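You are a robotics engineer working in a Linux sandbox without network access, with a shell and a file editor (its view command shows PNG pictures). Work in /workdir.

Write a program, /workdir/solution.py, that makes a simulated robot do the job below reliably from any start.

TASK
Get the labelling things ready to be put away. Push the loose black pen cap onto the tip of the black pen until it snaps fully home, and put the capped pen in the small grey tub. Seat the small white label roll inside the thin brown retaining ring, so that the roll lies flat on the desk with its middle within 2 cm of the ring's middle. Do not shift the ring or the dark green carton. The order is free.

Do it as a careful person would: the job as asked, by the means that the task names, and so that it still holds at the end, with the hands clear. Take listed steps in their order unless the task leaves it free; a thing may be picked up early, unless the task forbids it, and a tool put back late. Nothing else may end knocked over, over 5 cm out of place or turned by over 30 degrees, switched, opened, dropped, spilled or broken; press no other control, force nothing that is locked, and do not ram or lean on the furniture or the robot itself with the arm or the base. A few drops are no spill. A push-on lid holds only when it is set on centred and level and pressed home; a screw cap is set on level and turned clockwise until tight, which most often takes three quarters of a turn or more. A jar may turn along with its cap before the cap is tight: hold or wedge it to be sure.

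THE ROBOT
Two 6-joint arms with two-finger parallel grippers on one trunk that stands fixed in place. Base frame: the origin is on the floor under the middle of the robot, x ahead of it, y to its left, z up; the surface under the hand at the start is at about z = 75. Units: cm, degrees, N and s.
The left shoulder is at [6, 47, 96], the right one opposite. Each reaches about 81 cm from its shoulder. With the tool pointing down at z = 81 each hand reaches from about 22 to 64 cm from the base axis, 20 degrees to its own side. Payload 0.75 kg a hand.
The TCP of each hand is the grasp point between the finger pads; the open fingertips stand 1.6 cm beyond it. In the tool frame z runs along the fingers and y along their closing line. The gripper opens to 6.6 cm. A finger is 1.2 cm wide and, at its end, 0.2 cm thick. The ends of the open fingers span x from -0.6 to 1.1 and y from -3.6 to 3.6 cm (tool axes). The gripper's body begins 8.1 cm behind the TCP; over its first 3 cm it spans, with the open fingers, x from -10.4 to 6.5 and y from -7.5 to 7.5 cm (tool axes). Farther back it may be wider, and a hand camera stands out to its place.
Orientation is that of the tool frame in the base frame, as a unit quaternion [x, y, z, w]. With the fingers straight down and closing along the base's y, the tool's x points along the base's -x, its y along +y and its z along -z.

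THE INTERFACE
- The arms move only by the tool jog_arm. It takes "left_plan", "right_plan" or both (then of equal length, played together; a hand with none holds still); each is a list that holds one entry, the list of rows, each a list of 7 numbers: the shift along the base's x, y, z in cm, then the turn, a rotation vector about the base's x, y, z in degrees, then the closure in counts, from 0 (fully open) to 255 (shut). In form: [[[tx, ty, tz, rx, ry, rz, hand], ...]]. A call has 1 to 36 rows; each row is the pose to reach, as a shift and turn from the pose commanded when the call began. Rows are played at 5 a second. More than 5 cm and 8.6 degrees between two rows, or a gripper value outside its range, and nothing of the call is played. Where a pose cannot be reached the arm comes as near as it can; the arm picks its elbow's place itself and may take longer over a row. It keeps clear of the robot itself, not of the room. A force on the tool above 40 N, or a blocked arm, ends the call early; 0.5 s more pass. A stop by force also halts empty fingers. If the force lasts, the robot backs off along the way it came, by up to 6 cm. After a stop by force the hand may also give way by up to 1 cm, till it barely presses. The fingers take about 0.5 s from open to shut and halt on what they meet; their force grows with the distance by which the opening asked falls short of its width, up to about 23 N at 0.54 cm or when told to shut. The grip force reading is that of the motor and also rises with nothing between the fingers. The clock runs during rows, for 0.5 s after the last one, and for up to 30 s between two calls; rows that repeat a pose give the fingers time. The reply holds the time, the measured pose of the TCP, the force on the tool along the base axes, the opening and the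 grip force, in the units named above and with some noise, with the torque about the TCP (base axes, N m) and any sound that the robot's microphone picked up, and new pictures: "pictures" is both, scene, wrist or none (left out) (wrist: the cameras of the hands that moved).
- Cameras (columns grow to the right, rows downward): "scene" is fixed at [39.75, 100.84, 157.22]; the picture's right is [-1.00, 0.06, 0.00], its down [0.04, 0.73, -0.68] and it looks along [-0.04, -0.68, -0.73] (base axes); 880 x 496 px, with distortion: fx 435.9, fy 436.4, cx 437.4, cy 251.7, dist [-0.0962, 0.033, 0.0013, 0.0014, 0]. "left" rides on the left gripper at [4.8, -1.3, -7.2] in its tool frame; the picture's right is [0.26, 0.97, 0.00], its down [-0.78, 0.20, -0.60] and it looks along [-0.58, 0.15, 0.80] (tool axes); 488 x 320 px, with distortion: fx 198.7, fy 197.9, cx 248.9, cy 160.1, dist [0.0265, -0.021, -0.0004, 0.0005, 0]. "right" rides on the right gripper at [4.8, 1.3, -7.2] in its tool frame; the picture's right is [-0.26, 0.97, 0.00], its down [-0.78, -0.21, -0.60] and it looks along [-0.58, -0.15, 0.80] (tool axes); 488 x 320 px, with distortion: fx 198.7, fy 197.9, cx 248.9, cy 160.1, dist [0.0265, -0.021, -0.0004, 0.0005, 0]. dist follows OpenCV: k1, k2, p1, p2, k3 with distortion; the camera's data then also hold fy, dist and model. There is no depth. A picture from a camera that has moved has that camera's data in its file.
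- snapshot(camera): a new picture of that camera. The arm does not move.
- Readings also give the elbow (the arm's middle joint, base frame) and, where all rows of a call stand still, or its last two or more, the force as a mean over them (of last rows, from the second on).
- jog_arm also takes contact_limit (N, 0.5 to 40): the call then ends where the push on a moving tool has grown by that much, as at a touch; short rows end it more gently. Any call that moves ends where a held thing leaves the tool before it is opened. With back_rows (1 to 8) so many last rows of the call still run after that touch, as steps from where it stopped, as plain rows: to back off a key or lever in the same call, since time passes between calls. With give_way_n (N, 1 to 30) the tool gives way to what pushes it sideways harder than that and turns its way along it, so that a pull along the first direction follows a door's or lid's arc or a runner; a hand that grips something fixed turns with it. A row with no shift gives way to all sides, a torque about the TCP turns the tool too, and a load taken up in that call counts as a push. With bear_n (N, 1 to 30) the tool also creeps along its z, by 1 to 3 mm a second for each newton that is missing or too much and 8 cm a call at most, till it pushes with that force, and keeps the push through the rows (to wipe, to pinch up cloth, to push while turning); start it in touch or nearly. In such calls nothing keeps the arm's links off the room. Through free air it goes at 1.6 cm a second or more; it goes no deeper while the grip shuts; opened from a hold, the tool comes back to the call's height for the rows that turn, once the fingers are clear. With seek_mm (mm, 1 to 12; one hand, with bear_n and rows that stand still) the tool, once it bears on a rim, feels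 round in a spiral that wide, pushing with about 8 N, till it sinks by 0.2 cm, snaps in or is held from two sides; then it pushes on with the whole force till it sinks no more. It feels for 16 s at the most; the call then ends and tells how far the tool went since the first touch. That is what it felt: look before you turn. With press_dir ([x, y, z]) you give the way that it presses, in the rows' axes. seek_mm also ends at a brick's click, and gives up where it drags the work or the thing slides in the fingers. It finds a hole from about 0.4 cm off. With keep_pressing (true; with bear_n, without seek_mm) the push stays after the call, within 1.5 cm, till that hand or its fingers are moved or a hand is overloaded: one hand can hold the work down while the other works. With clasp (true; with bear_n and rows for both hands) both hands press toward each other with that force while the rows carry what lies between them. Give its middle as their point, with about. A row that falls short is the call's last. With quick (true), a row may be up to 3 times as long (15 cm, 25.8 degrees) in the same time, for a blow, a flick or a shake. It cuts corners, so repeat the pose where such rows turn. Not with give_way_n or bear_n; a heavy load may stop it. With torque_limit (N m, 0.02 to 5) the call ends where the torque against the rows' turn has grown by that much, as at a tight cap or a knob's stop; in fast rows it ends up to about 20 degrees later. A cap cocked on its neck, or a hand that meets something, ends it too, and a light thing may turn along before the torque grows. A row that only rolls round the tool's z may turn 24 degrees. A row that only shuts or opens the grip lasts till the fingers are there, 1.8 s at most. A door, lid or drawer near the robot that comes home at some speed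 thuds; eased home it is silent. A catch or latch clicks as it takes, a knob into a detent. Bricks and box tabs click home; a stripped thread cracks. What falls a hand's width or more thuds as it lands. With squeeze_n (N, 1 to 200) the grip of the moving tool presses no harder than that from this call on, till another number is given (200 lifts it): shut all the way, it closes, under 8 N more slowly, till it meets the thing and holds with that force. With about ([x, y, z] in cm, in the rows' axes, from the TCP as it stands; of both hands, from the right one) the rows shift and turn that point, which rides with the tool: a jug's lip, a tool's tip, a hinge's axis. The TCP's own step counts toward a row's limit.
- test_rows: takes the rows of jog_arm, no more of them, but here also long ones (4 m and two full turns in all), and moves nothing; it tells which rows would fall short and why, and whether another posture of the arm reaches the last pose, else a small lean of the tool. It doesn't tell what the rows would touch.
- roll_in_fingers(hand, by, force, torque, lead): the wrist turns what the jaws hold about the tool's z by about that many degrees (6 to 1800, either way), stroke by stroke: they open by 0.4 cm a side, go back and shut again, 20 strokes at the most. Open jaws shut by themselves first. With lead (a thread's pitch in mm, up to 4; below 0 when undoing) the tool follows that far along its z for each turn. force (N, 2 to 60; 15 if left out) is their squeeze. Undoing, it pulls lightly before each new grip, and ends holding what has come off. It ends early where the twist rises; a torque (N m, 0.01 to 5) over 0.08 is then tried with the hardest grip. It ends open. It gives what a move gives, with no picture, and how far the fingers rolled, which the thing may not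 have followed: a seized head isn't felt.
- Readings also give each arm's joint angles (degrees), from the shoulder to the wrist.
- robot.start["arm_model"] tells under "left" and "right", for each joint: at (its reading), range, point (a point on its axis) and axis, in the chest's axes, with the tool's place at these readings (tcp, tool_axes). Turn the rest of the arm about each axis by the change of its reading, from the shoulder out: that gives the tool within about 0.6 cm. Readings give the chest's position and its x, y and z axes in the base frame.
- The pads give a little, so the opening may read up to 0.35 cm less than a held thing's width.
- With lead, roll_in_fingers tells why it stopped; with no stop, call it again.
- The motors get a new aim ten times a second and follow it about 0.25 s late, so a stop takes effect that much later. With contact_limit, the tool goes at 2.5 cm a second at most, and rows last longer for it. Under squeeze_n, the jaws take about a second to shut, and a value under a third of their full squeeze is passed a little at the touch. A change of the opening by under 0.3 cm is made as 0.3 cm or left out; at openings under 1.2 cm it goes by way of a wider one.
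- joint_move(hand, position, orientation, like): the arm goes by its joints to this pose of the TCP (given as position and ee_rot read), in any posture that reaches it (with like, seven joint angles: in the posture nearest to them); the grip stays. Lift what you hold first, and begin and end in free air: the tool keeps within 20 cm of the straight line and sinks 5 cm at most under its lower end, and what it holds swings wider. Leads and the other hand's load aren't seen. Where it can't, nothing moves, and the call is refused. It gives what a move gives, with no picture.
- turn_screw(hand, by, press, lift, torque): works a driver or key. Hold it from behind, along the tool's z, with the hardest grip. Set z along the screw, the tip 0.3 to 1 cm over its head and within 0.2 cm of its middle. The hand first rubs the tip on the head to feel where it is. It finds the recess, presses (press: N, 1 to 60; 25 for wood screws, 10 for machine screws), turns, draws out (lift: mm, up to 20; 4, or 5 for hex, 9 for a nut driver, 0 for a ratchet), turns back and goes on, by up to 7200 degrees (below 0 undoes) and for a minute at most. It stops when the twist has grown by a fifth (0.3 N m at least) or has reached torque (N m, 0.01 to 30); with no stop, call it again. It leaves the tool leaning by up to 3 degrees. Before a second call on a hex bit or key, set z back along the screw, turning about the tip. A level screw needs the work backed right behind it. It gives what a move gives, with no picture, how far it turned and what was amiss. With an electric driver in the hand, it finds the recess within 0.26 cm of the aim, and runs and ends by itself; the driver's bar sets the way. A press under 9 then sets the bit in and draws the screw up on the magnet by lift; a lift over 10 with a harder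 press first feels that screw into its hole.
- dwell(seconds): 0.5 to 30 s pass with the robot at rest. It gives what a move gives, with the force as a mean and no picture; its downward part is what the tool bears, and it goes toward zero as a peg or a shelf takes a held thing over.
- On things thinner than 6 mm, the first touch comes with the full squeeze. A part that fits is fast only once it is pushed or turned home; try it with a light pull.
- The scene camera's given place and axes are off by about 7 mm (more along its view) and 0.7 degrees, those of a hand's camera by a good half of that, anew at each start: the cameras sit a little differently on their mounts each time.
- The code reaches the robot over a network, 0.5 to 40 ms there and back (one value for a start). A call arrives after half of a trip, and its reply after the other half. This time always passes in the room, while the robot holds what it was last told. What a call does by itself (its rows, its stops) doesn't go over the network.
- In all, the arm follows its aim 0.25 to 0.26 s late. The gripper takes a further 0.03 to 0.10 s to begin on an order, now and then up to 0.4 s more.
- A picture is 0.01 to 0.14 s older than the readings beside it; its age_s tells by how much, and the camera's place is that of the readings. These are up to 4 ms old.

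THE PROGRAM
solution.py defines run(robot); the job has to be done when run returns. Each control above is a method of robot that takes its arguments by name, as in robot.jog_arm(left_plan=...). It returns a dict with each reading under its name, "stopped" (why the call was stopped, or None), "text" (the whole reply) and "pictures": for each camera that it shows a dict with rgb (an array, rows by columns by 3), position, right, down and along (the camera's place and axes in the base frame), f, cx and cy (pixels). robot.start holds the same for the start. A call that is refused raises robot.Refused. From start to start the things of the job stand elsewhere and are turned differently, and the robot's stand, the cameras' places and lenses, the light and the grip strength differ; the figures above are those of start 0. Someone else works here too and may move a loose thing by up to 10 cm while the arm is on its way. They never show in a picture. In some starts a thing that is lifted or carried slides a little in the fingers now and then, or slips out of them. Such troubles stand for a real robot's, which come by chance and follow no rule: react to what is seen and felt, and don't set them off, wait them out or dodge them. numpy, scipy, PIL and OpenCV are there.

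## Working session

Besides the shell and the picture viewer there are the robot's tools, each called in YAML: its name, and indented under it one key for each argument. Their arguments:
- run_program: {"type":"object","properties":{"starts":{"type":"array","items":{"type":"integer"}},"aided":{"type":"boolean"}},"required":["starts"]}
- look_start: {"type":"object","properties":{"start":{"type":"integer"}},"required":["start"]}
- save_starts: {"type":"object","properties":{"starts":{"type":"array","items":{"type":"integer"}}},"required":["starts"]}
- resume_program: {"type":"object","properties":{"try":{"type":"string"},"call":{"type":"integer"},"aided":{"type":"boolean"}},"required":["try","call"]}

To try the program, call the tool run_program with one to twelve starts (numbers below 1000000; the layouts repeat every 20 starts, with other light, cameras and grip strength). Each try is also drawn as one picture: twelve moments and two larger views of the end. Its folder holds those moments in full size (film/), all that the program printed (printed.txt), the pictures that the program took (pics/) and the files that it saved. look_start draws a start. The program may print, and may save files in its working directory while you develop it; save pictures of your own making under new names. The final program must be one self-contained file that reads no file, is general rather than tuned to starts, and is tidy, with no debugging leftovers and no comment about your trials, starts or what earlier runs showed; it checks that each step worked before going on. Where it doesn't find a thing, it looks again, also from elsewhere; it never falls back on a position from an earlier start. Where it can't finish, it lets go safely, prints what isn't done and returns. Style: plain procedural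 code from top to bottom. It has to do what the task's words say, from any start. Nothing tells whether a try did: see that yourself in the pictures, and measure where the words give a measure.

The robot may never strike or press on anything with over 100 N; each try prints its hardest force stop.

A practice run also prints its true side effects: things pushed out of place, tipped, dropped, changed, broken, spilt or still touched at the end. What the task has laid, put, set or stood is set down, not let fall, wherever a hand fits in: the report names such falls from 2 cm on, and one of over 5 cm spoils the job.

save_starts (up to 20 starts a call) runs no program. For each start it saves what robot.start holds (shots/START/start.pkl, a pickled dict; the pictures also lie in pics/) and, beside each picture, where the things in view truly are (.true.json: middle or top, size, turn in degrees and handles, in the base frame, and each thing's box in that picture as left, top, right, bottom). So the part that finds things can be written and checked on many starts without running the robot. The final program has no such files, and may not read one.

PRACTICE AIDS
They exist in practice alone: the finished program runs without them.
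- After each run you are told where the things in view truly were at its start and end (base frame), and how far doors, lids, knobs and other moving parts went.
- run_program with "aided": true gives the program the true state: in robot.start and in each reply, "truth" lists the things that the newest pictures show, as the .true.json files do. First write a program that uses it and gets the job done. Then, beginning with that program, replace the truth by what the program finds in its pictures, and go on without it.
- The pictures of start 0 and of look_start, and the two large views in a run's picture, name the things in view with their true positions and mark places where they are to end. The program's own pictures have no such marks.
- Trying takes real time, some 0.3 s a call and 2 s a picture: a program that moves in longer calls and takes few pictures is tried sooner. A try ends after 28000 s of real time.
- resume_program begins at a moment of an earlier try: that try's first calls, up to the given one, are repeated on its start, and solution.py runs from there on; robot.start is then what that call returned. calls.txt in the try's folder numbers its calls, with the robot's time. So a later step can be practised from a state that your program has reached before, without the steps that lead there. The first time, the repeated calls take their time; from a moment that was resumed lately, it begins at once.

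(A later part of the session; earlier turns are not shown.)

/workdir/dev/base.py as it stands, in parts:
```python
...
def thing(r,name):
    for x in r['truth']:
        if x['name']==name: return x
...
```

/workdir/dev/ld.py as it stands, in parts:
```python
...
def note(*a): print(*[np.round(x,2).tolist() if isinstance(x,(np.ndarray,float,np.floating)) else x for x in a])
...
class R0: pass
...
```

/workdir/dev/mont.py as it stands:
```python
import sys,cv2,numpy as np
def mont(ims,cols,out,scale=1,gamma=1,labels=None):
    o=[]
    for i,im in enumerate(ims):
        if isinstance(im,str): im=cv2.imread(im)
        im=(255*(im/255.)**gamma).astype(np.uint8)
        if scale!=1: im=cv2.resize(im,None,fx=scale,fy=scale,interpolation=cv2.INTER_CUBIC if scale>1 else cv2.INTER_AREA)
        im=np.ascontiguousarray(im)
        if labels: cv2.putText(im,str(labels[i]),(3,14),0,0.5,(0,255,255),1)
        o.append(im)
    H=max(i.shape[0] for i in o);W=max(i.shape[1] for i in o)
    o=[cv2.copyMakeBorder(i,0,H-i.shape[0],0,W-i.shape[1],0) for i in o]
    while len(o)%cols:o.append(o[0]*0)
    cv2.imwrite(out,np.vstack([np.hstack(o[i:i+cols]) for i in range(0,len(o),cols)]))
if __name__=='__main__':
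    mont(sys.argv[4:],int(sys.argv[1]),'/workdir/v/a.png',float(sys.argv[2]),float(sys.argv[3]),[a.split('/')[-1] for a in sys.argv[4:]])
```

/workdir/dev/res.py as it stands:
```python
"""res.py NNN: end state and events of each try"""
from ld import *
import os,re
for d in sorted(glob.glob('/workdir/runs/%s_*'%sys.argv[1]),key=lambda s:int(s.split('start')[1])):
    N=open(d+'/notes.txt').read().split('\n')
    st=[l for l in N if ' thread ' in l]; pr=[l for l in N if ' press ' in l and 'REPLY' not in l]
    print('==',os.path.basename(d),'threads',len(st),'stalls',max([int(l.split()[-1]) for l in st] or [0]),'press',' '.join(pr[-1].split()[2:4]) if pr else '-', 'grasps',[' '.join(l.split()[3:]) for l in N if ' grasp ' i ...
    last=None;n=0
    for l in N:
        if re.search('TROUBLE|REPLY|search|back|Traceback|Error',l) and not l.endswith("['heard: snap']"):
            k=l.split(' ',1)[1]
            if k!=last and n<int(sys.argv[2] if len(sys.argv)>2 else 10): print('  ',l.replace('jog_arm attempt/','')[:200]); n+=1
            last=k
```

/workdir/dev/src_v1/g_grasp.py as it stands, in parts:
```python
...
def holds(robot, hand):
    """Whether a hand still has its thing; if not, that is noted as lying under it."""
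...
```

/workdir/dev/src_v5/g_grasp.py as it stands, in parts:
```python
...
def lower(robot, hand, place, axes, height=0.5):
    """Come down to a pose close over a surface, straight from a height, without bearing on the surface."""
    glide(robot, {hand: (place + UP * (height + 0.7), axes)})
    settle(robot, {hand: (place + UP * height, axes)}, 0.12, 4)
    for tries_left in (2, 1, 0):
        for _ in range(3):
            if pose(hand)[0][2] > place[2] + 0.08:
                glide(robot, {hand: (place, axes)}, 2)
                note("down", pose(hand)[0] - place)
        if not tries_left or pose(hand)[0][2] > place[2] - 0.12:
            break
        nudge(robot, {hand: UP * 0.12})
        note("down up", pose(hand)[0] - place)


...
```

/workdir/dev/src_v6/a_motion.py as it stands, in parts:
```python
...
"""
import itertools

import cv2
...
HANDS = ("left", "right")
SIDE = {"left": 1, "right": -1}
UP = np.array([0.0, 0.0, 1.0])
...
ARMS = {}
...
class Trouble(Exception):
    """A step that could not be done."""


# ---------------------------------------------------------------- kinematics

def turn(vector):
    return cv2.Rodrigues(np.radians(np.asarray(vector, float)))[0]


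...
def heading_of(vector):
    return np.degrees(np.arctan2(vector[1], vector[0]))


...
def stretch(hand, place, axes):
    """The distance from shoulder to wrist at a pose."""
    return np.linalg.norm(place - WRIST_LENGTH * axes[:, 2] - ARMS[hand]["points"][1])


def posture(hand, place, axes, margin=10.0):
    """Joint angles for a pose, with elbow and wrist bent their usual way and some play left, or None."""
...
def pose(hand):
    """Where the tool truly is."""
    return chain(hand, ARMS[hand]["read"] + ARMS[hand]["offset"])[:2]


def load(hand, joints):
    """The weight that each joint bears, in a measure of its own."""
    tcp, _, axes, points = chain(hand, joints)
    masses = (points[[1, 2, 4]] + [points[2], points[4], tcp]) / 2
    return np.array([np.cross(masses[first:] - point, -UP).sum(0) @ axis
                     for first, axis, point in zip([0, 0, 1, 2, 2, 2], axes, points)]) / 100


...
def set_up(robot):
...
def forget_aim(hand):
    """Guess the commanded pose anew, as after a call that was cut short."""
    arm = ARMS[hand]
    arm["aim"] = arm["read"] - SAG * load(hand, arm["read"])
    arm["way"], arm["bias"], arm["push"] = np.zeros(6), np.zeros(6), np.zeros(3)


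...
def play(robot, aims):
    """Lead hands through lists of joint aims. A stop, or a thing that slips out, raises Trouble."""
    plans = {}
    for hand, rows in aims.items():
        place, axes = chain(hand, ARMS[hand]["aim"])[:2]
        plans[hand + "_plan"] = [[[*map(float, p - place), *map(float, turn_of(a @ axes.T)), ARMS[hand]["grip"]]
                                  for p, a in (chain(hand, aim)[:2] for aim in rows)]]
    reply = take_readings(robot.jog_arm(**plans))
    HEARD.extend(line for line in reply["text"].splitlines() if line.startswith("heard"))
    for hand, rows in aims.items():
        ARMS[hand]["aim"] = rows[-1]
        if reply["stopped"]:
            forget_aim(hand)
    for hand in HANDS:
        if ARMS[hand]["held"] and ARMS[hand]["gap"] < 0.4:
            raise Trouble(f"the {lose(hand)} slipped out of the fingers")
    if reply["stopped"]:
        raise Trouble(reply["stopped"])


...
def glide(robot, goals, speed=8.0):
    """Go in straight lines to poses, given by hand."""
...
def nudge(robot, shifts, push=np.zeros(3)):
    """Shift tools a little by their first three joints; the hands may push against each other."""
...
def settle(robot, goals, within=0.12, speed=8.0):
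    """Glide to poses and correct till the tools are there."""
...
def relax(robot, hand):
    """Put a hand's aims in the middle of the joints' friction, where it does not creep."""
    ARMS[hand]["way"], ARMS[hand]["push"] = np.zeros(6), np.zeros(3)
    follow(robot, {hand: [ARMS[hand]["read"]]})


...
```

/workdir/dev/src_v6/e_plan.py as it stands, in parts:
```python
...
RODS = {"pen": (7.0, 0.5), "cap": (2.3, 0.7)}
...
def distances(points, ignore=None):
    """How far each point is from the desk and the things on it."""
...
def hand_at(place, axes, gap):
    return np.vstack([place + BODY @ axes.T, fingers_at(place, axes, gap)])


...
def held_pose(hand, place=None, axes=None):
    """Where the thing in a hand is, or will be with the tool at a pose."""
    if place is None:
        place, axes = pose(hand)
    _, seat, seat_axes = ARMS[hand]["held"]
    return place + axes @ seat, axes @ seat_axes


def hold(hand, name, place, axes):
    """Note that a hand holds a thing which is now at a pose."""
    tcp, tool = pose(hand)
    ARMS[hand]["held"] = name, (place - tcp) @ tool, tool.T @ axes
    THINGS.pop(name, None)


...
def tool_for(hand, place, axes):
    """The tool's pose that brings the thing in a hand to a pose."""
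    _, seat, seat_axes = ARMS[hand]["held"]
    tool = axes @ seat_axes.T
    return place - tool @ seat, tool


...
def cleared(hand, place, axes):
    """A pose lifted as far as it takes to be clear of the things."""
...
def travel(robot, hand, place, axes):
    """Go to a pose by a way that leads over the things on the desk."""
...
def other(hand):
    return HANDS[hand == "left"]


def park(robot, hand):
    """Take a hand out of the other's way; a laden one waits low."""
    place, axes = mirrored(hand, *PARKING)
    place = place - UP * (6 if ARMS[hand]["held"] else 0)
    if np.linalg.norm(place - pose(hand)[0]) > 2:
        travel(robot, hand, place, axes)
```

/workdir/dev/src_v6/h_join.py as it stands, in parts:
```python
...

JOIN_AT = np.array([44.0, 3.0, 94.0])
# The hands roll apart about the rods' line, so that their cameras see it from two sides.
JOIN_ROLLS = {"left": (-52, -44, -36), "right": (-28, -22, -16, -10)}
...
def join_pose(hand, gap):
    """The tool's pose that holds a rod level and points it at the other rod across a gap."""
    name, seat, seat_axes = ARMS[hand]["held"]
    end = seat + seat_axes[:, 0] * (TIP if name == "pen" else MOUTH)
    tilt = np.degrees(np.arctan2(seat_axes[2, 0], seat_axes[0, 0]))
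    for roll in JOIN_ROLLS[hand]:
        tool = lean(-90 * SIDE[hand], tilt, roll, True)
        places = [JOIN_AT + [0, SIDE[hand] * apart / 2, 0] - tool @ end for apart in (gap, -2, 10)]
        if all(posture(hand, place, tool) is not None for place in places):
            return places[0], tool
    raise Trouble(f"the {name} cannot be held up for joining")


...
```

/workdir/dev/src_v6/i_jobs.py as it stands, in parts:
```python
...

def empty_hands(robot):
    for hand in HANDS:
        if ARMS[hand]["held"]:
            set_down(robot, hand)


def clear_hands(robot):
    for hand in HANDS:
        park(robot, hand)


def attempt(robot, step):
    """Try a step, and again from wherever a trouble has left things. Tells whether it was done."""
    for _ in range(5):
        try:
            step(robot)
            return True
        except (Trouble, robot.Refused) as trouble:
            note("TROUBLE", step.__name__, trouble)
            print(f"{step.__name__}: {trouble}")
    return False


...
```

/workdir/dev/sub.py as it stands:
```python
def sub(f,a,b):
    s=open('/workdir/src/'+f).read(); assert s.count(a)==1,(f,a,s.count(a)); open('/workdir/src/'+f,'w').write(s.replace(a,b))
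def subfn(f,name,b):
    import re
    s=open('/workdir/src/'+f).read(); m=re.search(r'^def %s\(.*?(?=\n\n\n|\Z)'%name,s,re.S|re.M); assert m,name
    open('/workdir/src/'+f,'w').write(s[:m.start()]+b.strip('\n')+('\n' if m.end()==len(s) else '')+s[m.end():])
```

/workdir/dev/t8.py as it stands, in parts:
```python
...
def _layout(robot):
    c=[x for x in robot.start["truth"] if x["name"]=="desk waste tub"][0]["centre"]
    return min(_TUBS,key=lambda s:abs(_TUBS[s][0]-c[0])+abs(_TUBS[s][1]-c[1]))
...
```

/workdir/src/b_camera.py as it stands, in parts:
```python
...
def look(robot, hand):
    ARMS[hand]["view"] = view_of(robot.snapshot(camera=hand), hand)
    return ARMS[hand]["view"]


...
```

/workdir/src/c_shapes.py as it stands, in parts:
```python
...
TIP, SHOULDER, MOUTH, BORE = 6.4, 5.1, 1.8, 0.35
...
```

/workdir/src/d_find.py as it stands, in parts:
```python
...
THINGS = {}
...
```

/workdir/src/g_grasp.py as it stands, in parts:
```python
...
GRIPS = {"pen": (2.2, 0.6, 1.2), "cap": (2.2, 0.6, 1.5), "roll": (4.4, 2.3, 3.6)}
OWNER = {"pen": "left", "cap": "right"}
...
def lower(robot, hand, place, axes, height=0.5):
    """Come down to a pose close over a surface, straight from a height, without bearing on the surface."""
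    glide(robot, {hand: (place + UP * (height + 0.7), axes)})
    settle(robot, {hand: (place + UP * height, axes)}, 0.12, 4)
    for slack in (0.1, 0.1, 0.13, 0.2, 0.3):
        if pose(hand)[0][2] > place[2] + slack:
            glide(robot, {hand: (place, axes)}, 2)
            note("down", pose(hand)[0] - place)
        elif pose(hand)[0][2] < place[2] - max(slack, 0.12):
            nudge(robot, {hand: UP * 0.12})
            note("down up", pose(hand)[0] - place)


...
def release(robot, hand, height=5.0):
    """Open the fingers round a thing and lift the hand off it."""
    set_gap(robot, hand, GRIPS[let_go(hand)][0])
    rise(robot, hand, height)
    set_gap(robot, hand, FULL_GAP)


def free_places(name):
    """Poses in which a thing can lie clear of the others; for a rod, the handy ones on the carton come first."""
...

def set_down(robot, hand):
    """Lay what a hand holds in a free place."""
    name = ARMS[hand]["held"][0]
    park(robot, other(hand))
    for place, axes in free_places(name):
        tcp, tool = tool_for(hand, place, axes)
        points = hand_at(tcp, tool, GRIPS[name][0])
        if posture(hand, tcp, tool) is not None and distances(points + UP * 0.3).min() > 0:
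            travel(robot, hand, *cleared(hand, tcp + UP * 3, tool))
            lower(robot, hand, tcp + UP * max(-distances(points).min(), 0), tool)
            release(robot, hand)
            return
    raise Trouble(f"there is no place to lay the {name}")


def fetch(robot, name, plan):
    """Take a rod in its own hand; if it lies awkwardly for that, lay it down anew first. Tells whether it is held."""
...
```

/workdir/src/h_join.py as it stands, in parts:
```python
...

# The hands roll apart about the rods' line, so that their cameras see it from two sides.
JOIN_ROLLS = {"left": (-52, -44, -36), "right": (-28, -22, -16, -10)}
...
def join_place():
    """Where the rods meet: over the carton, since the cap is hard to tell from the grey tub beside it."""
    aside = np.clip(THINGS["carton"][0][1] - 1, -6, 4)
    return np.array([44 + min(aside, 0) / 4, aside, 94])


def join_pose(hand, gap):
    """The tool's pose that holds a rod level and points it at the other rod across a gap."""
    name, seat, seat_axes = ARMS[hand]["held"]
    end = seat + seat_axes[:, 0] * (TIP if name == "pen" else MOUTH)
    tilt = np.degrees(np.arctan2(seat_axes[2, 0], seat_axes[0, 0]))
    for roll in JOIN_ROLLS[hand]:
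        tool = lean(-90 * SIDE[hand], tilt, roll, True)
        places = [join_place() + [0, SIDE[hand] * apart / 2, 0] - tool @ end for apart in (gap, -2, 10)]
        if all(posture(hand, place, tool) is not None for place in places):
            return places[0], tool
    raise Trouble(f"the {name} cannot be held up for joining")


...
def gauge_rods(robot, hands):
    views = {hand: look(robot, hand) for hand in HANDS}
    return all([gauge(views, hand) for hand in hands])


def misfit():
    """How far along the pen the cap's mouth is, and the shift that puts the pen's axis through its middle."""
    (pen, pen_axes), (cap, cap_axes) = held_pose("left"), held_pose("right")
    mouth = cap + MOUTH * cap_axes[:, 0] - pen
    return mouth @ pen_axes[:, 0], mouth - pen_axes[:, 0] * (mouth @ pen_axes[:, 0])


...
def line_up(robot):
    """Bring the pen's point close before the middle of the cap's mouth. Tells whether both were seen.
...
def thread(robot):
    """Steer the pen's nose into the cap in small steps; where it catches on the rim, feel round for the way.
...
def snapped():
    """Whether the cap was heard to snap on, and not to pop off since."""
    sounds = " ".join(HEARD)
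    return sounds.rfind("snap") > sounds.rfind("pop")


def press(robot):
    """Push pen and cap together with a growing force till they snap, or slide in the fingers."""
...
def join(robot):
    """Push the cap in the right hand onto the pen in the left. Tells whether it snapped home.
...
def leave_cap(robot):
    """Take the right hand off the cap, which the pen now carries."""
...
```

```bash
cd /workdir/dev; python3 res.py 034 4; grep -h "gauge cap" ../runs/034_*/notes.txt | tr '\n' ';' | sed 's/gauge cap//g; s/moved//g'; echo; sed -n '/gap pen/,$p' ../runs/034_start335/notes.txt | cut -c1-170 | head -70
```

```text
== 034_start312 threads 10 stalls 0 press 7.5 4.75 grasps ['45 -5 True 0.32', '45 0 True 0.4'] 3 done
== 034_start322 threads 10 stalls 0 press 6.0 5.11 grasps ['45 0 True 0.4', '45 0 True 0.4'] 3 done
   138 search roll [49.67, -14.91, 78.39] 0.0
== 034_start326 threads 12 stalls 0 press 6.0 5.14 grasps ['45 0 True 0.4', '45 0 True 0.4'] 3 done
   46 search pen [49.58, 1.85, 85.52] -1.57
== 034_start328 threads 11 stalls 0 press 6.0 4.97 grasps ['45 0 True 0.4', '45 0 True 0.4'] 3 done
== 034_start330 threads 10 stalls 0 press 7.5 5.21 grasps ['45 -10 True 0.24', '45 0 True 0.4'] 3 done
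== 034_start331 threads 12 stalls 0 press 6.0 5.05 grasps ['45 0 True 0.4', '45 0 True 0.4'] 3 done
   145 search roll [50.15, -12.51, 78.34] -0.0
== 034_start332 threads 12 stalls 0 press 6.0 5.11 grasps ['45 -5 True 0.24', '45 0 True 0.4'] 3 done
== 034_start335 threads 14 stalls 1 press - grasps ['45 0 True 0.4', '45 0 True 0.4'] 0 done
   46 search pen [47.65, -4.35, 86.11] 0.15
   121 REPLY cap_pen/join/thread/nudge/play stopped in row 1 (left hand): the force on the tool passed its limit at 40 N (the readings are from after the stop); the commanded pose is now the measured one
   121 TROUBLE cap_pen stopped in row 1 (left hand): the force on the tool passed its limit at 40 N (the readings are from after the stop); the commanded pose is now the measured one
   140 REPLY cap_pen/join/line_up/settle/nudge/play stopped in row 1 (left hand): the force on the tool passed its limit at 40 N (the readings are from after the stop); the commanded pose is now the meas
76  0.61 33 0.9 32  [0.16, -0.09, 0.36] [-0.7, 0.06];80  0.64 34 0.9 32  [-0.02, 0.03, -0.03] [0.2, -0.04];79  0.61 27 0.93 32  [-0.1, -0.08, 0.41] [-0.42, -0.03];82  0.62 27 0.89 32  [0.03, 0.02, -0.09] [-0.03, 0.0];94  0.67 31 0.95 32  [-0.04, -0.06, 0.32] [-0.49, -0.06];97  0.61 31 0.88 32  [-0.01, 0.01, 0.02] [0.03, -0.0];79  0.49 27 0.93 32  [0.37, -0.18, 0.84] [-0.27, -0.03];88  0.59 21 0.84 32  [-0.49, 0.08, -0.13] [0.09, -0.0];87  0.62 32 0.86 32  [-0.09, 0.02, 0.15] [-0.21, 0.02];91  0.67 32 0.91 32  [-0.01, -0.0, 0.02] [0.05, -0.01];80  0.56 37 0.84 32  [-0.11, -0.05, -0.02] [-0.34, 0.01];84  0.6 36 0.93 32  [-0.02, 0.02, 0.03] [0.17, -0.02];79  0.51 24 0.91 32  [0.0, -0.09, 0.31] [-0.29, 0.0];83  0.62 21 0.86 32  [0.01, 0.02, -0.04] [-0.13, 0.02];96  0.63 30 0.77 32  [-0.29, -0.02, 0.58] [-0.55, 0.01];105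  0.66 29 0.7 32  [-0.08, -0.0, 0.11] [-0.05, 0.01];134  0.66 31 0.93 32  [-0.05, -0.0, 0.15] [-0.1, -0.01];
66 gap pen 0.83
70 grasp 0 45 0 True 0.4
76 seen cap [47.59, -8.54, 86.05] 90.35
76 grasp 0 45 0 True 0.4
83 down [-0.04, 0.08, 0.03]
85 gap cap 0.9
91 gauge pen 0.71 51 0.72 45 moved [0.16, 0.0, -0.01] [-0.36, 1.57]
96 gauge pen 0.62 51 0.82 72 moved [0.09, -0.02, -0.14] [0.26, 1.0]
96 gauge cap 0.63 30 0.77 32 moved [-0.29, -0.02, 0.58] [-0.55, 0.01]
105 gauge pen 0.59 51 0.81 66 moved [0.2, 0.0, 0.02] [-0.05, 0.42]
105 gauge cap 0.66 29 0.7 32 moved [-0.08, -0.0, 0.11] [-0.05, 0.01]
107 thread 6.82 [0.04, -0.0, 0.12] 6.82 0
108 thread 6.66 [0.01, -0.0, 0.03] 6.67 0
109 thread 6.5 [-0.02, -0.0, 0.01] 6.52 0
110 thread 6.32 [-0.04, -0.0, 0.12] 6.37 0
111 thread 6.2 [0.04, -0.0, 0.13] 6.22 0
112 thread 6.02 [0.02, 0.0, -0.06] 6.07 0
113 thread 5.9 [0.11, -0.0, 0.22] 5.92 0
114 thread 5.77 [0.06, 0.0, -0.19] 5.77 0
115 thread 5.62 [-0.07, -0.0, 0.24] 5.62 0
116 thread 5.5 [-0.04, 0.0, -0.15] 5.47 0
117 thread 5.5 [-0.03, 0.0, -0.13] 5.32 0
118 thread 5.49 [-0.02, 0.0, -0.12] 5.17 0
119 thread 5.48 [-0.02, -0.0, -0.1] 5.02 0
120 thread 5.48 [-0.01, -0.0, -0.11] 5.02 1
121 REPLY jog_arm attempt/cap_pen/join/thread/nudge/play stopped in row 1 (left hand): the force on the tool passed its limit at 40 N (the readings are from after the sto
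121 TROUBLE cap_pen stopped in row 1 (left hand): the force on the tool passed its limit at 40 N (the readings are from after the stop); the commanded pose is now the mea
127 gauge pen 0.63 51 0.57 23 moved [-0.02, 0.11, 0.75] [-0.09, -1.04]
134 gauge pen 0.64 51 0.8 74 moved [-0.03, -0.13, -0.92] [1.01, 9.32]
134 gauge cap 0.66 31 0.93 32 moved [-0.05, -0.0, 0.15] [-0.1, -0.01]
140 REPLY jog_arm attempt/cap_pen/join/line_up/settle/nudge/play stopped in row 1 (left hand): the force on the tool passed its limit at 40 N (the readings are from after
140 TROUBLE cap_pen stopped in row 1 (left hand): the force on the tool passed its limit at 40 N (the readings are from after the stop); the commanded pose is now the mea
140 TROUBLE cap_pen the pen cannot be held up for joining
140 TROUBLE cap_pen the pen cannot be held up for joining
140 TROUBLE cap_pen the pen cannot be held up for joining
148 down [0.14, -0.07, 0.17]
149 down [0.06, 0.05, 0.06]
154 TROUBLE empty_hands there is no place to lay the cap
154 TROUBLE empty_hands there is no place to lay the cap
154 TROUBLE empty_hands there is no place to lay the cap
154 TROUBLE empty_hands there is no place to lay the cap
154 TROUBLE empty_hands there is no place to lay the cap
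154 TROUBLE empty_hands there is no place to lay the cap
154 TROUBLE empty_hands there is no place to lay the cap
154 TROUBLE empty_hands there is no place to lay the cap
154 TROUBLE empty_hands there is no place to lay the cap
154 TROUBLE empty_hands there is no place to lay the cap
154 cpu 31.7
```

```bash
cd /workdir/dev; sed -n '2,/gauge/p' ../runs/034_start330/notes.txt | cut -c1-170; python3 - <<'E'
from ld import *
L=pickle.load(open('../runs/034_start330/log.pkl','rb'));last=None
for i,l in enumerate(L):
    for x in l[2].get('truth') or []:
        if x['name']=='sealed cragfil carton':
            k=(x['centre'],x['yaw'])
            if k!=last: print(i,l[3]['stack'][1:],k); last=k
E
```

```text
31 carton [54.14, -4.83, 84.86] -0.03
31 tub [47.54, 18.22, 80.49] 152.35
31 roll [58.95, -28.03, 78.32] -0.0
31 ring [43.14, -39.3, 74.74] 0.0
31 pen [58.06, -0.64, 85.42] -0.13
31 cap [53.93, -8.6, 85.44] 91.46
32 grasp 0 45 -10 True 0.32
38 seen pen [57.97, -0.65, 85.23] 0.21
38 grasp 0 45 -10 True 0.24
49 down [0.03, -0.02, -0.17]
50 down up [-0.06, 0.19, -0.26]
51 down up [-0.08, 0.22, -0.26]
52 down up [-0.12, 0.2, -0.25]
54 gap pen 0.86
60 grasp 0 45 0 True 0.4
66 seen cap [53.82, -8.84, 85.45] 88.38
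66 grasp 0 45 0 True 0.4
71 down [0.05, 0.15, 0.02]
73 gap cap 1.1
81 gauge pen 0.59 50 0.62 42 moved [0.0, 0.09, 0.66] [-1.23, 2.45]
0 [] ([53.0, -5.0, 80.1], -90.0)
54 ['cap_pen', 'fetch', 'take', 'set_gap', 'play'] ([53.1, -5.4, 80.1], -92.0)
```

```bash
cd /workdir/dev; python3 - <<'E'
from ld import *
for d in sorted(glob.glob('../runs/03[034]_*')):
    L=pickle.load(open(d+'/log.pkl','rb'))
    F={k:[] for k in ('thread','press')}
    for l in L:
        for k in F:
            if k in l[3]['stack']: F[k].append([np.linalg.norm(l[2][h+'_wrist_force']) for h in HANDS])
    print(d[8:],*['%s %s'%(k,np.round(np.max(v,0)) if v else '-') for k,v in F.items()],end=' | ')
print()
L=pickle.load(open('../runs/034_start330/log.pkl','rb')); r=R0(); r.start=L[0][2]; set_up(r)
for i in range(43,56):
    l=L[i]
    if l[0]!='jog_arm': continue
    a=L[i+1][3]['state'][0]['left']; ARMS['left']=a
    print(i,l[3]['stack'][4:6],pose('left')[0],'aim-read',(a['aim']-a['read'])[:3],'way',a['way'][:3],'bias',a['bias'][:3],l[2]['left_wrist_force'],'%.1f'%stretch('left',*pose('left')))
E
```

```text
030_start51 thread [28.  2.] press [30. 19.] | 030_start52 thread [25.  4.] press [28. 25.] | 030_start53 thread [27.  2.] press [30. 19.] | 030_start54 thread [28.  4.] press [30. 18.] | 030_start55 thread [30.  3.] press [31. 22.] | 030_start56 thread [23.  4.] press [27. 22.] | 033_start208 thread [30.  5.] press [28. 19.] | 033_start310 thread [26.  3.] press [25. 17.] | 033_start311 thread [27.  4.] press [24. 23.] | 033_start312 thread [26.  4.] press [31. 25.] | 033_start313 thread [26.  2.] press [31. 26.] | 033_start314 thread [27.  5.] press [29. 21.] | 034_start312 thread [33.  3.] press [34. 19.] | 034_start322 thread [33.  3.] press [36. 18.] | 034_start326 thread [34.  4.] press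 [37. 20.] | 034_start328 thread [32.  3.] press [34. 19.] | 034_start330 thread [29.  4.] press [39. 19.] | 034_start331 thread [32.  4.] press [33. 16.] | 034_start332 thread [32.  2.] press [36. 18.] | 034_start335 thread [36.  3.] press - | 
43 ['lower', 'settle'] [57.72 -0.21 85.98] aim-read [-0.1   0.06 -3.08] way [ 1. -1. -1.] bias [-0.04 -0.59  1.36] [11.1, -14.1, 5.4] 58.7
44 ['lower', 'settle'] [57.78 -0.49 87.11] aim-read [ 0.07 -2.74 -2.69] way [-1.  1. -1.] bias [-0.04 -0.59  1.36] [2.5, -1.8, -7.8] 58.9
45 ['lower', 'settle'] [57.99 -0.64 87.28] aim-read [-0.1  -0.51 -1.24] way [-1. -1.  1.] bias [-0.04 -0.59  1.36] [-19.6, 24.0, 1.4] 59.1
46 ['lower', 'settle'] [57.74 -0.19 86.59] aim-read [-0.04 -2.68 -2.06] way [ 1.  1. -1.] bias [-0.04 -0.59  1.36] [21.9, -27.1, -5.3] 58.8
47 ['lower', 'settle'] [57.88 -0.45 87.16] aim-read [ 0.24  0.07 -2.45] way [1. 1. 1.] bias [-0.04 -0.59  1.36] [-16.0, 20.6, 2.2] 58.9
48 ['lower', 'settle'] [57.83 -0.4  86.67] aim-read [ 0.29 -0.06 -1.94] way [ 1.  1. -1.] bias [-0.04 -0.59  1.36] [-14.0, 18.3, 2.9] 58.9
49 ['lower', 'glide'] [57.84 -0.47 86.21] aim-read [ 0.19 -0.45 -1.31] way [ 1. -1.  1.] bias [-0.06 -0.21  0.94] [-18.7, 24.2, 0.8] 59.0
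50 ['lower', 'nudge'] [57.76 -0.26 86.13] aim-read [ 0.16 -2.67 -1.92] way [ 1. -1.  1.] bias [-0.06 -0.21  0.94] [13.8, -15.5, -7.0] 58.8
51 ['lower', 'nudge'] [57.73 -0.23 86.13] aim-read [ 0.16 -2.75 -1.9 ] way [ 1. -1.  1.] bias [-0.06 -0.21  0.94] [9.0, -8.7, -7.9] 58.8
52 ['lower', 'nudge'] [57.69 -0.24 86.14] aim-read [ 0.16 -2.87 -1.78] way [ 1. -1.  1.] bias [-0.06 -0.21  0.94] [8.1, -10.0, -7.4] 58.8
54 ['set_gap', 'play'] [57.79 -0.23 86.4 ] aim-read [ 0.2  -2.58 -2.06] way [ 1. -1.  1.] bias [-0.06 -0.21  0.94] [22.2, -26.8, 0.2] 58.8
55 ['rise', 'glide'] [56.06  1.92 91.27] aim-read [ 0.16 -2.46 -1.9 ] way [ 1. -1. -1.] bias [-0.04 -0.45  1.36] [18.3, -23.1, -2.7] 56.7
```

```bash
cd /workdir/runs; for d in 02[4-9]_* 03[0-4]_*; do [ -f $d/notes.txt ] || continue; python3 - $d <<'E'
import sys,re
d=sys.argv[1]; N=open(d+'/notes.txt').read().split('\n'); seq=[]; out=[]
for l in N:
    if ' down ' in l: seq.append(('^' if ' up ' in l else '')+l.split('[')[1][:-1].split(',')[-1].strip())
    elif seq:
        if any(s[0]=='^' for s in seq) or len(seq)>2: out.append(' '.join(seq)+' -> '+' '.join(l.split()[1:3]))
        seq=[]
if out: print(d,' | '.join(out))
E
done
```

```text
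024_start19 0.1 0.1 0.08 -> seated [43.87,
025_start2 0.16 0.16 0.15 -> seated [39.32,
025_start5 0.22 0.22 0.21 -> gap pen
025_start8 0.1 0.1 0.11 -> gap pen | 0.12 0.09 0.04 -> seated [36.89,
026_start25 0.14 0.14 0.14 -> gap pen
026_start27 0.12 0.09 0.06 -> seated [45.87,
026_start34 0.34 0.36 0.33 -> gap pen
026_start39 0.12 0.12 0.1 -> gap pen | 0.15 0.14 0.14 -> seated [43.66,
028_start41 0.2 0.19 0.18 0.18 -> seated [36.56,
028_start43 0.36 0.25 0.24 0.23 -> seated [35.94,
028_start44 0.16 0.09 -0.06 -> gap cap
028_start47 0.23 0.14 0.12 0.08 -> seated [45.72,
028_start50 0.31 0.2 0.12 0.12 -> TROUBLE cap_pen
028_start52 0.13 0.12 0.11 0.1 -> seated [40.79,
029_start48 0.3 0.25 0.22 0.11 0.11 0.12 -> TROUBLE cap_pen
029_start50 0.12 0.09 0.04 -> gap pen | 0.13 0.12 0.05 -> gap cap | 0.29 0.27 0.29 -> seated [43.36,
029_start51 0.8 0.75 0.79 0.09 0.03 -> TROUBLE cap_pen | 0.2 0.11 0.1 -> gap roll | 0.28 0.27 0.26 -> seated [49.51,
029_start52 0.55 0.09 0.43 -> gap pen | -0.12 ^-0.12 ^0.05 -> gap cap | 0.12 0.1 0.09 -> seated [40.91,
030_start51 0.27 0.23 0.18 -> gap roll | 0.19 0.15 0.15 -> seated [49.55,
030_start52 -0.15 ^-0.09 -> gap pen
030_start54 -0.15 ^-0.11 -> gap roll
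032_start208 -0.13 ^0.25 0.18 -> gap cap | 0.25 0.07 -0.13 ^-0.01 -> TROUBLE cap_pen | 0.14 0.15 0.1 0.13 0.09 -> TROUBLE cap_pen | -0.16 ^-0.09 -> gap roll
033_start310 -0.17 ^-0.29 ^-0.26 ^-0.03 -> TROUBLE gone | 0.23 0.22 0.22 0.21 -> seated [43.34,
033_start311 -0.12 ^-0.09 -> gap roll
033_start314 0.24 0.24 0.22 0.19 -> seated [38.56,
034_start312 -0.15 ^-0.15 ^0.13 -> gap pen | 0.2 0.18 0.17 -> seated [40.71,
034_start330 -0.17 ^-0.26 ^-0.26 ^-0.25 -> gap pen | 0.23 0.22 0.22 0.21 -> seated [43.09,
034_start332 -0.12 ^-0.16 ^-0.12 -> gap cap
```

```bash
cd /workdir/dev; python3 - <<'E'
from sub import *
import re
s=open('/workdir/src/h_join.py').read()
s=re.sub(r'def join_place\(\):.*?\n\n\n','',s,count=1,flags=re.S).replace('[join_place() + [0,','[JOIN_AT + [0,')
s=s.replace('# The hands roll apart','JOIN_AT = np.array([44.0, 3.0, 94.0])\n# The hands roll apart')
open('/workdir/src/h_join.py','w').write(s)
sub('a_motion.py','''    """A step that could not be done."""
''','''    """A step that could not be done."""


class Stopped(Trouble):
    """A move that the robot cut short."""
''')
sub('a_motion.py','''raise Trouble(reply["stopped"])''','''raise Stopped(reply["stopped"])''')
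sub('a_motion.py','''import itertools
''','''import contextlib
import itertools
''')
subfn('h_join.py','join','''def draw_back(robot):
    """Draw the pen straight back till its point is clear of the cap."""
    for hand in HANDS:
        relax(robot, hand)
    place, axes = pose("left")
    way = np.clip(TIP + 1.0 - misfit()[0], 0, 4)
    glide(robot, {"left": (place - way * held_pose("left")[1][:, 0], axes)}, 2)
    note("back", *misfit())


def join(robot):
    """Push the cap in the right hand onto the pen in the left. Tells whether it snapped home.

    No camera sees how the cap is pitched between the fingers, so each round takes another guess at that.
    """
    for hand in sorted(HANDS, key=lambda hand: SIDE[hand] * pose(hand)[0][1]):
        travel(robot, hand, *join_pose(hand, 10))
    settle(robot, {hand: join_pose(hand, 3) for hand in HANDS}, 0.25)
    gauge_rods(robot, ["left"])
    settle(robot, {hand: join_pose(hand, 2) for hand in HANDS}, 0.25)
    for change in (1, 4, -8):
        place, axes = held_pose("right")
        hold("right", "cap", place, axes @ turn([0, -change, 0]))
        with contextlib.suppress(Stopped):
            if line_up(robot) and thread(robot):
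                press(robot)
        if snapped():
            return True
        note(look(robot, "right") and "failed round")
        draw_back(robot)
    return False
''')
subfn('i_jobs.py','cap_pen','''def empty_hands(robot):
    """Free the hands from each other, and lay down what they hold."""
    if all(ARMS[hand]["held"] for hand in HANDS):
        (leave_cap if snapped() else draw_back)(robot)
    for hand in HANDS:
        if ARMS[hand]["held"]:
            set_down(robot, hand)


def cap_pen(robot):
    if snapped():
        return
    if all(ARMS[hand]["held"] for hand in HANDS):
        empty_hands(robot)
    for name in ("pen", "cap", "pen"):
        if not holds(OWNER[name], name):
            fetch(robot, name, join_grasp)
    if not (holds("left", "pen") and holds("right", "cap")):
        raise Trouble("the pen or the cap lies where it cannot be gripped")
    if not join(robot):
        raise Trouble("the cap does not snap on")
''')
sub('i_jobs.py','''def empty_hands(robot):
    for hand in HANDS:
        if ARMS[hand]["held"]:
            set_down(robot, hand)


''','')
sub('g_grasp.py','''    for slack in (0.1, 0.1, 0.13, 0.2, 0.3):''','''    for slack in (0.1, 0.12, 0.15, 0.2, 0.3, 0.3, 0.4):''')
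sub('g_grasp.py','''place[2] - max(slack, 0.12):
            nudge(robot, {hand: UP * 0.12})''','''place[2] - 0.12:
            nudge(robot, {hand: UP * slack})''')
E
cat > an73.py <<'E'
from ld import *
import copy
L=pickle.load(open('../runs/034_start335/log.pkl','rb')); r=R0(); r.start=L[0][2]; set_up(r)
a,t=copy.deepcopy(L[-1][3]['state']); ARMS.update(a); THINGS.update(t)
for which in ('held','taken'):
    ARMS['right']['held']=a['right'][which]; n=0
    print(which,ARMS['right']['held'][1],ARMS['right']['held'][2][:,0])
    for place,axes in free_places('cap'):
        tcp,tool=tool_for('right',place,axes); pts=hand_at(tcp,tool,2.2)
        n+=1
        if n<9: print(place,round(heading_of(axes[:,0])),posture('right',tcp,tool) is not None,distances(pts).min().round(2))
    print(n)
print(THINGS['pen'][0],heading_of(THINGS['pen'][1][:,0]),THINGS['carton'][0])
E
python3 an73.py
```

```text
held [0.2  0.03 0.39] [0.71 0.01 0.7 ]
[44.73 -6.78 86.11] 45 False -0.71
[ 43.73 -24.78  75.81] 45 True -0.8
[43.73 23.22 75.81] 45 False -0.8
[48.73 23.22 75.81] 45 False -0.8
[38.73 23.22 75.81] 45 False -0.8
[47.73 -6.78 86.11] 15 True -0.73
[44.73 -6.78 86.11] 15 True -0.71
[50.73 -6.78 86.11] 15 True -0.75
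86
taken [-0.1  -0.    1.28] [ 0.69 -0.    0.72]
[44.73 -6.78 86.11] 45 False 0.13
[ 43.73 -24.78  75.81] 45 True -0.45
[43.73 23.22 75.81] 45 False -0.45
[48.73 23.22 75.81] 45 False -0.45
[38.73 23.22 75.81] 45 False -0.45
[47.73 -6.78 86.11] 15 True 0.12
[44.73 -6.78 86.11] 15 True 0.14
[50.73 -6.78 86.11] 15 True 0.09
86
[47.79 -2.73 86.17] -14.902565796777827 [47.73 -4.78 85.56]
```

```bash
cd /workdir/dev; python3 - <<'E'
from sub import *
subfn('g_grasp.py','set_down','''def set_down(robot, hand):
    """Lay what a hand holds in a free place, if need be with the hand a little higher than it took the thing."""
    name = ARMS[hand]["held"][0]
    if name in RODS:
        ARMS[hand]["held"] = ARMS[hand]["taken"]
    park(robot, other(hand))
    for most, (place, axes) in itertools.product((0.3, 1.5), free_places(name)):
        tcp, tool = tool_for(hand, place, axes)
        higher = max(-distances(hand_at(tcp, tool, GRIPS[name][0])).min(), 0)
        if higher < most and posture(hand, tcp, tool) is not None:
            travel(robot, hand, *cleared(hand, tcp + UP * 3, tool))
            lower(robot, hand, tcp + UP * higher, tool)
            release(robot, hand)
            return
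    raise Trouble(f"there is no place to lay the {name}")
''')
sub('h_join.py','''def draw_back(robot):
    """Draw the pen straight back till its point is clear of the cap."""''','''def draw_back(robot, gap):
    """Draw the pen straight back till there is a gap between its point and the cap."""''')
sub('h_join.py','''np.clip(TIP + 1.0 - misfit()[0], 0, 4)''','''np.clip(TIP + gap - misfit()[0], 0, gap + 3)''')
sub('h_join.py','''        draw_back(robot)
''','''        draw_back(robot, 1)
''')
sub('i_jobs.py','''    if all(ARMS[hand]["held"] for hand in HANDS):
        (leave_cap if snapped() else draw_back)(robot)
''','''    if holds("left", "pen") and holds("right", "cap"):
        if snapped():
            leave_cap(robot)
        else:
            draw_back(robot, 5)
''')
sub('i_jobs.py','''    if all(ARMS[hand]["held"] for hand in HANDS):
        empty_hands(robot)
''','''    if holds("left", "pen") and holds("right", "cap"):
        empty_hands(robot)
''')
E
head -4 t8.py | head -3 > t10.py; sed -n 3,5p t8.py | tail -2 >> t10.py; cat >> t10.py <<'E'
_DONE=[]
_press,_nudge,_line_up,_settle=press,nudge,line_up,settle
def _drop(robot,hand):
    note("TROUBLE injected drop",hand,held_pose(hand)[0])
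    robot.jog_arm(**{hand+"_plan":[[[0,0,0,0,0,0,170]]*3]})
    play(robot,{hand:[ARMS[hand]["aim"]]*5})
def press(robot):
    k=_layout(robot)
    if k==15 and len(_DONE)<1: _DONE.append(1); note("TROUBLE injected stop"); [forget_aim(h) for h in HANDS]; raise Stopped("injected")
    if k==10 and len(_DONE)<1: _DONE.append(1); note("TROUBLE injected trouble"); raise Trouble("injected")
    if k==12 and len(_DONE)<3: _DONE.append(1); note("TROUBLE injected no press"); return
    _press(robot)
def line_up(robot):
    k=_layout(robot)
    if k in (0,1,3,4,5,7,9,13,14) and not _DONE: _DONE.append(1); _drop(robot,"right")
    return _line_up(robot)
E
cat t10.py | head -6 | cut -c1-120; python3 build.py t10.py
```

```text
_TUBS={0: [41.5, 23.1], 1: [43.7, 25.6], 2: [45.6, 15.8], 3: [35.9, 25.4], 4: [34.9, 22.5], 5: [40.2, 20.3], 6: [48.3, 1

def _layout(robot):
    c=[x for x in robot.start["truth"] if x["name"]=="desk waste tub"][0]["centre"]
    return min(_TUBS,key=lambda s:abs(_TUBS[s][0]-c[0])+abs(_TUBS[s][1]-c[1]))
_DONE=[]
```

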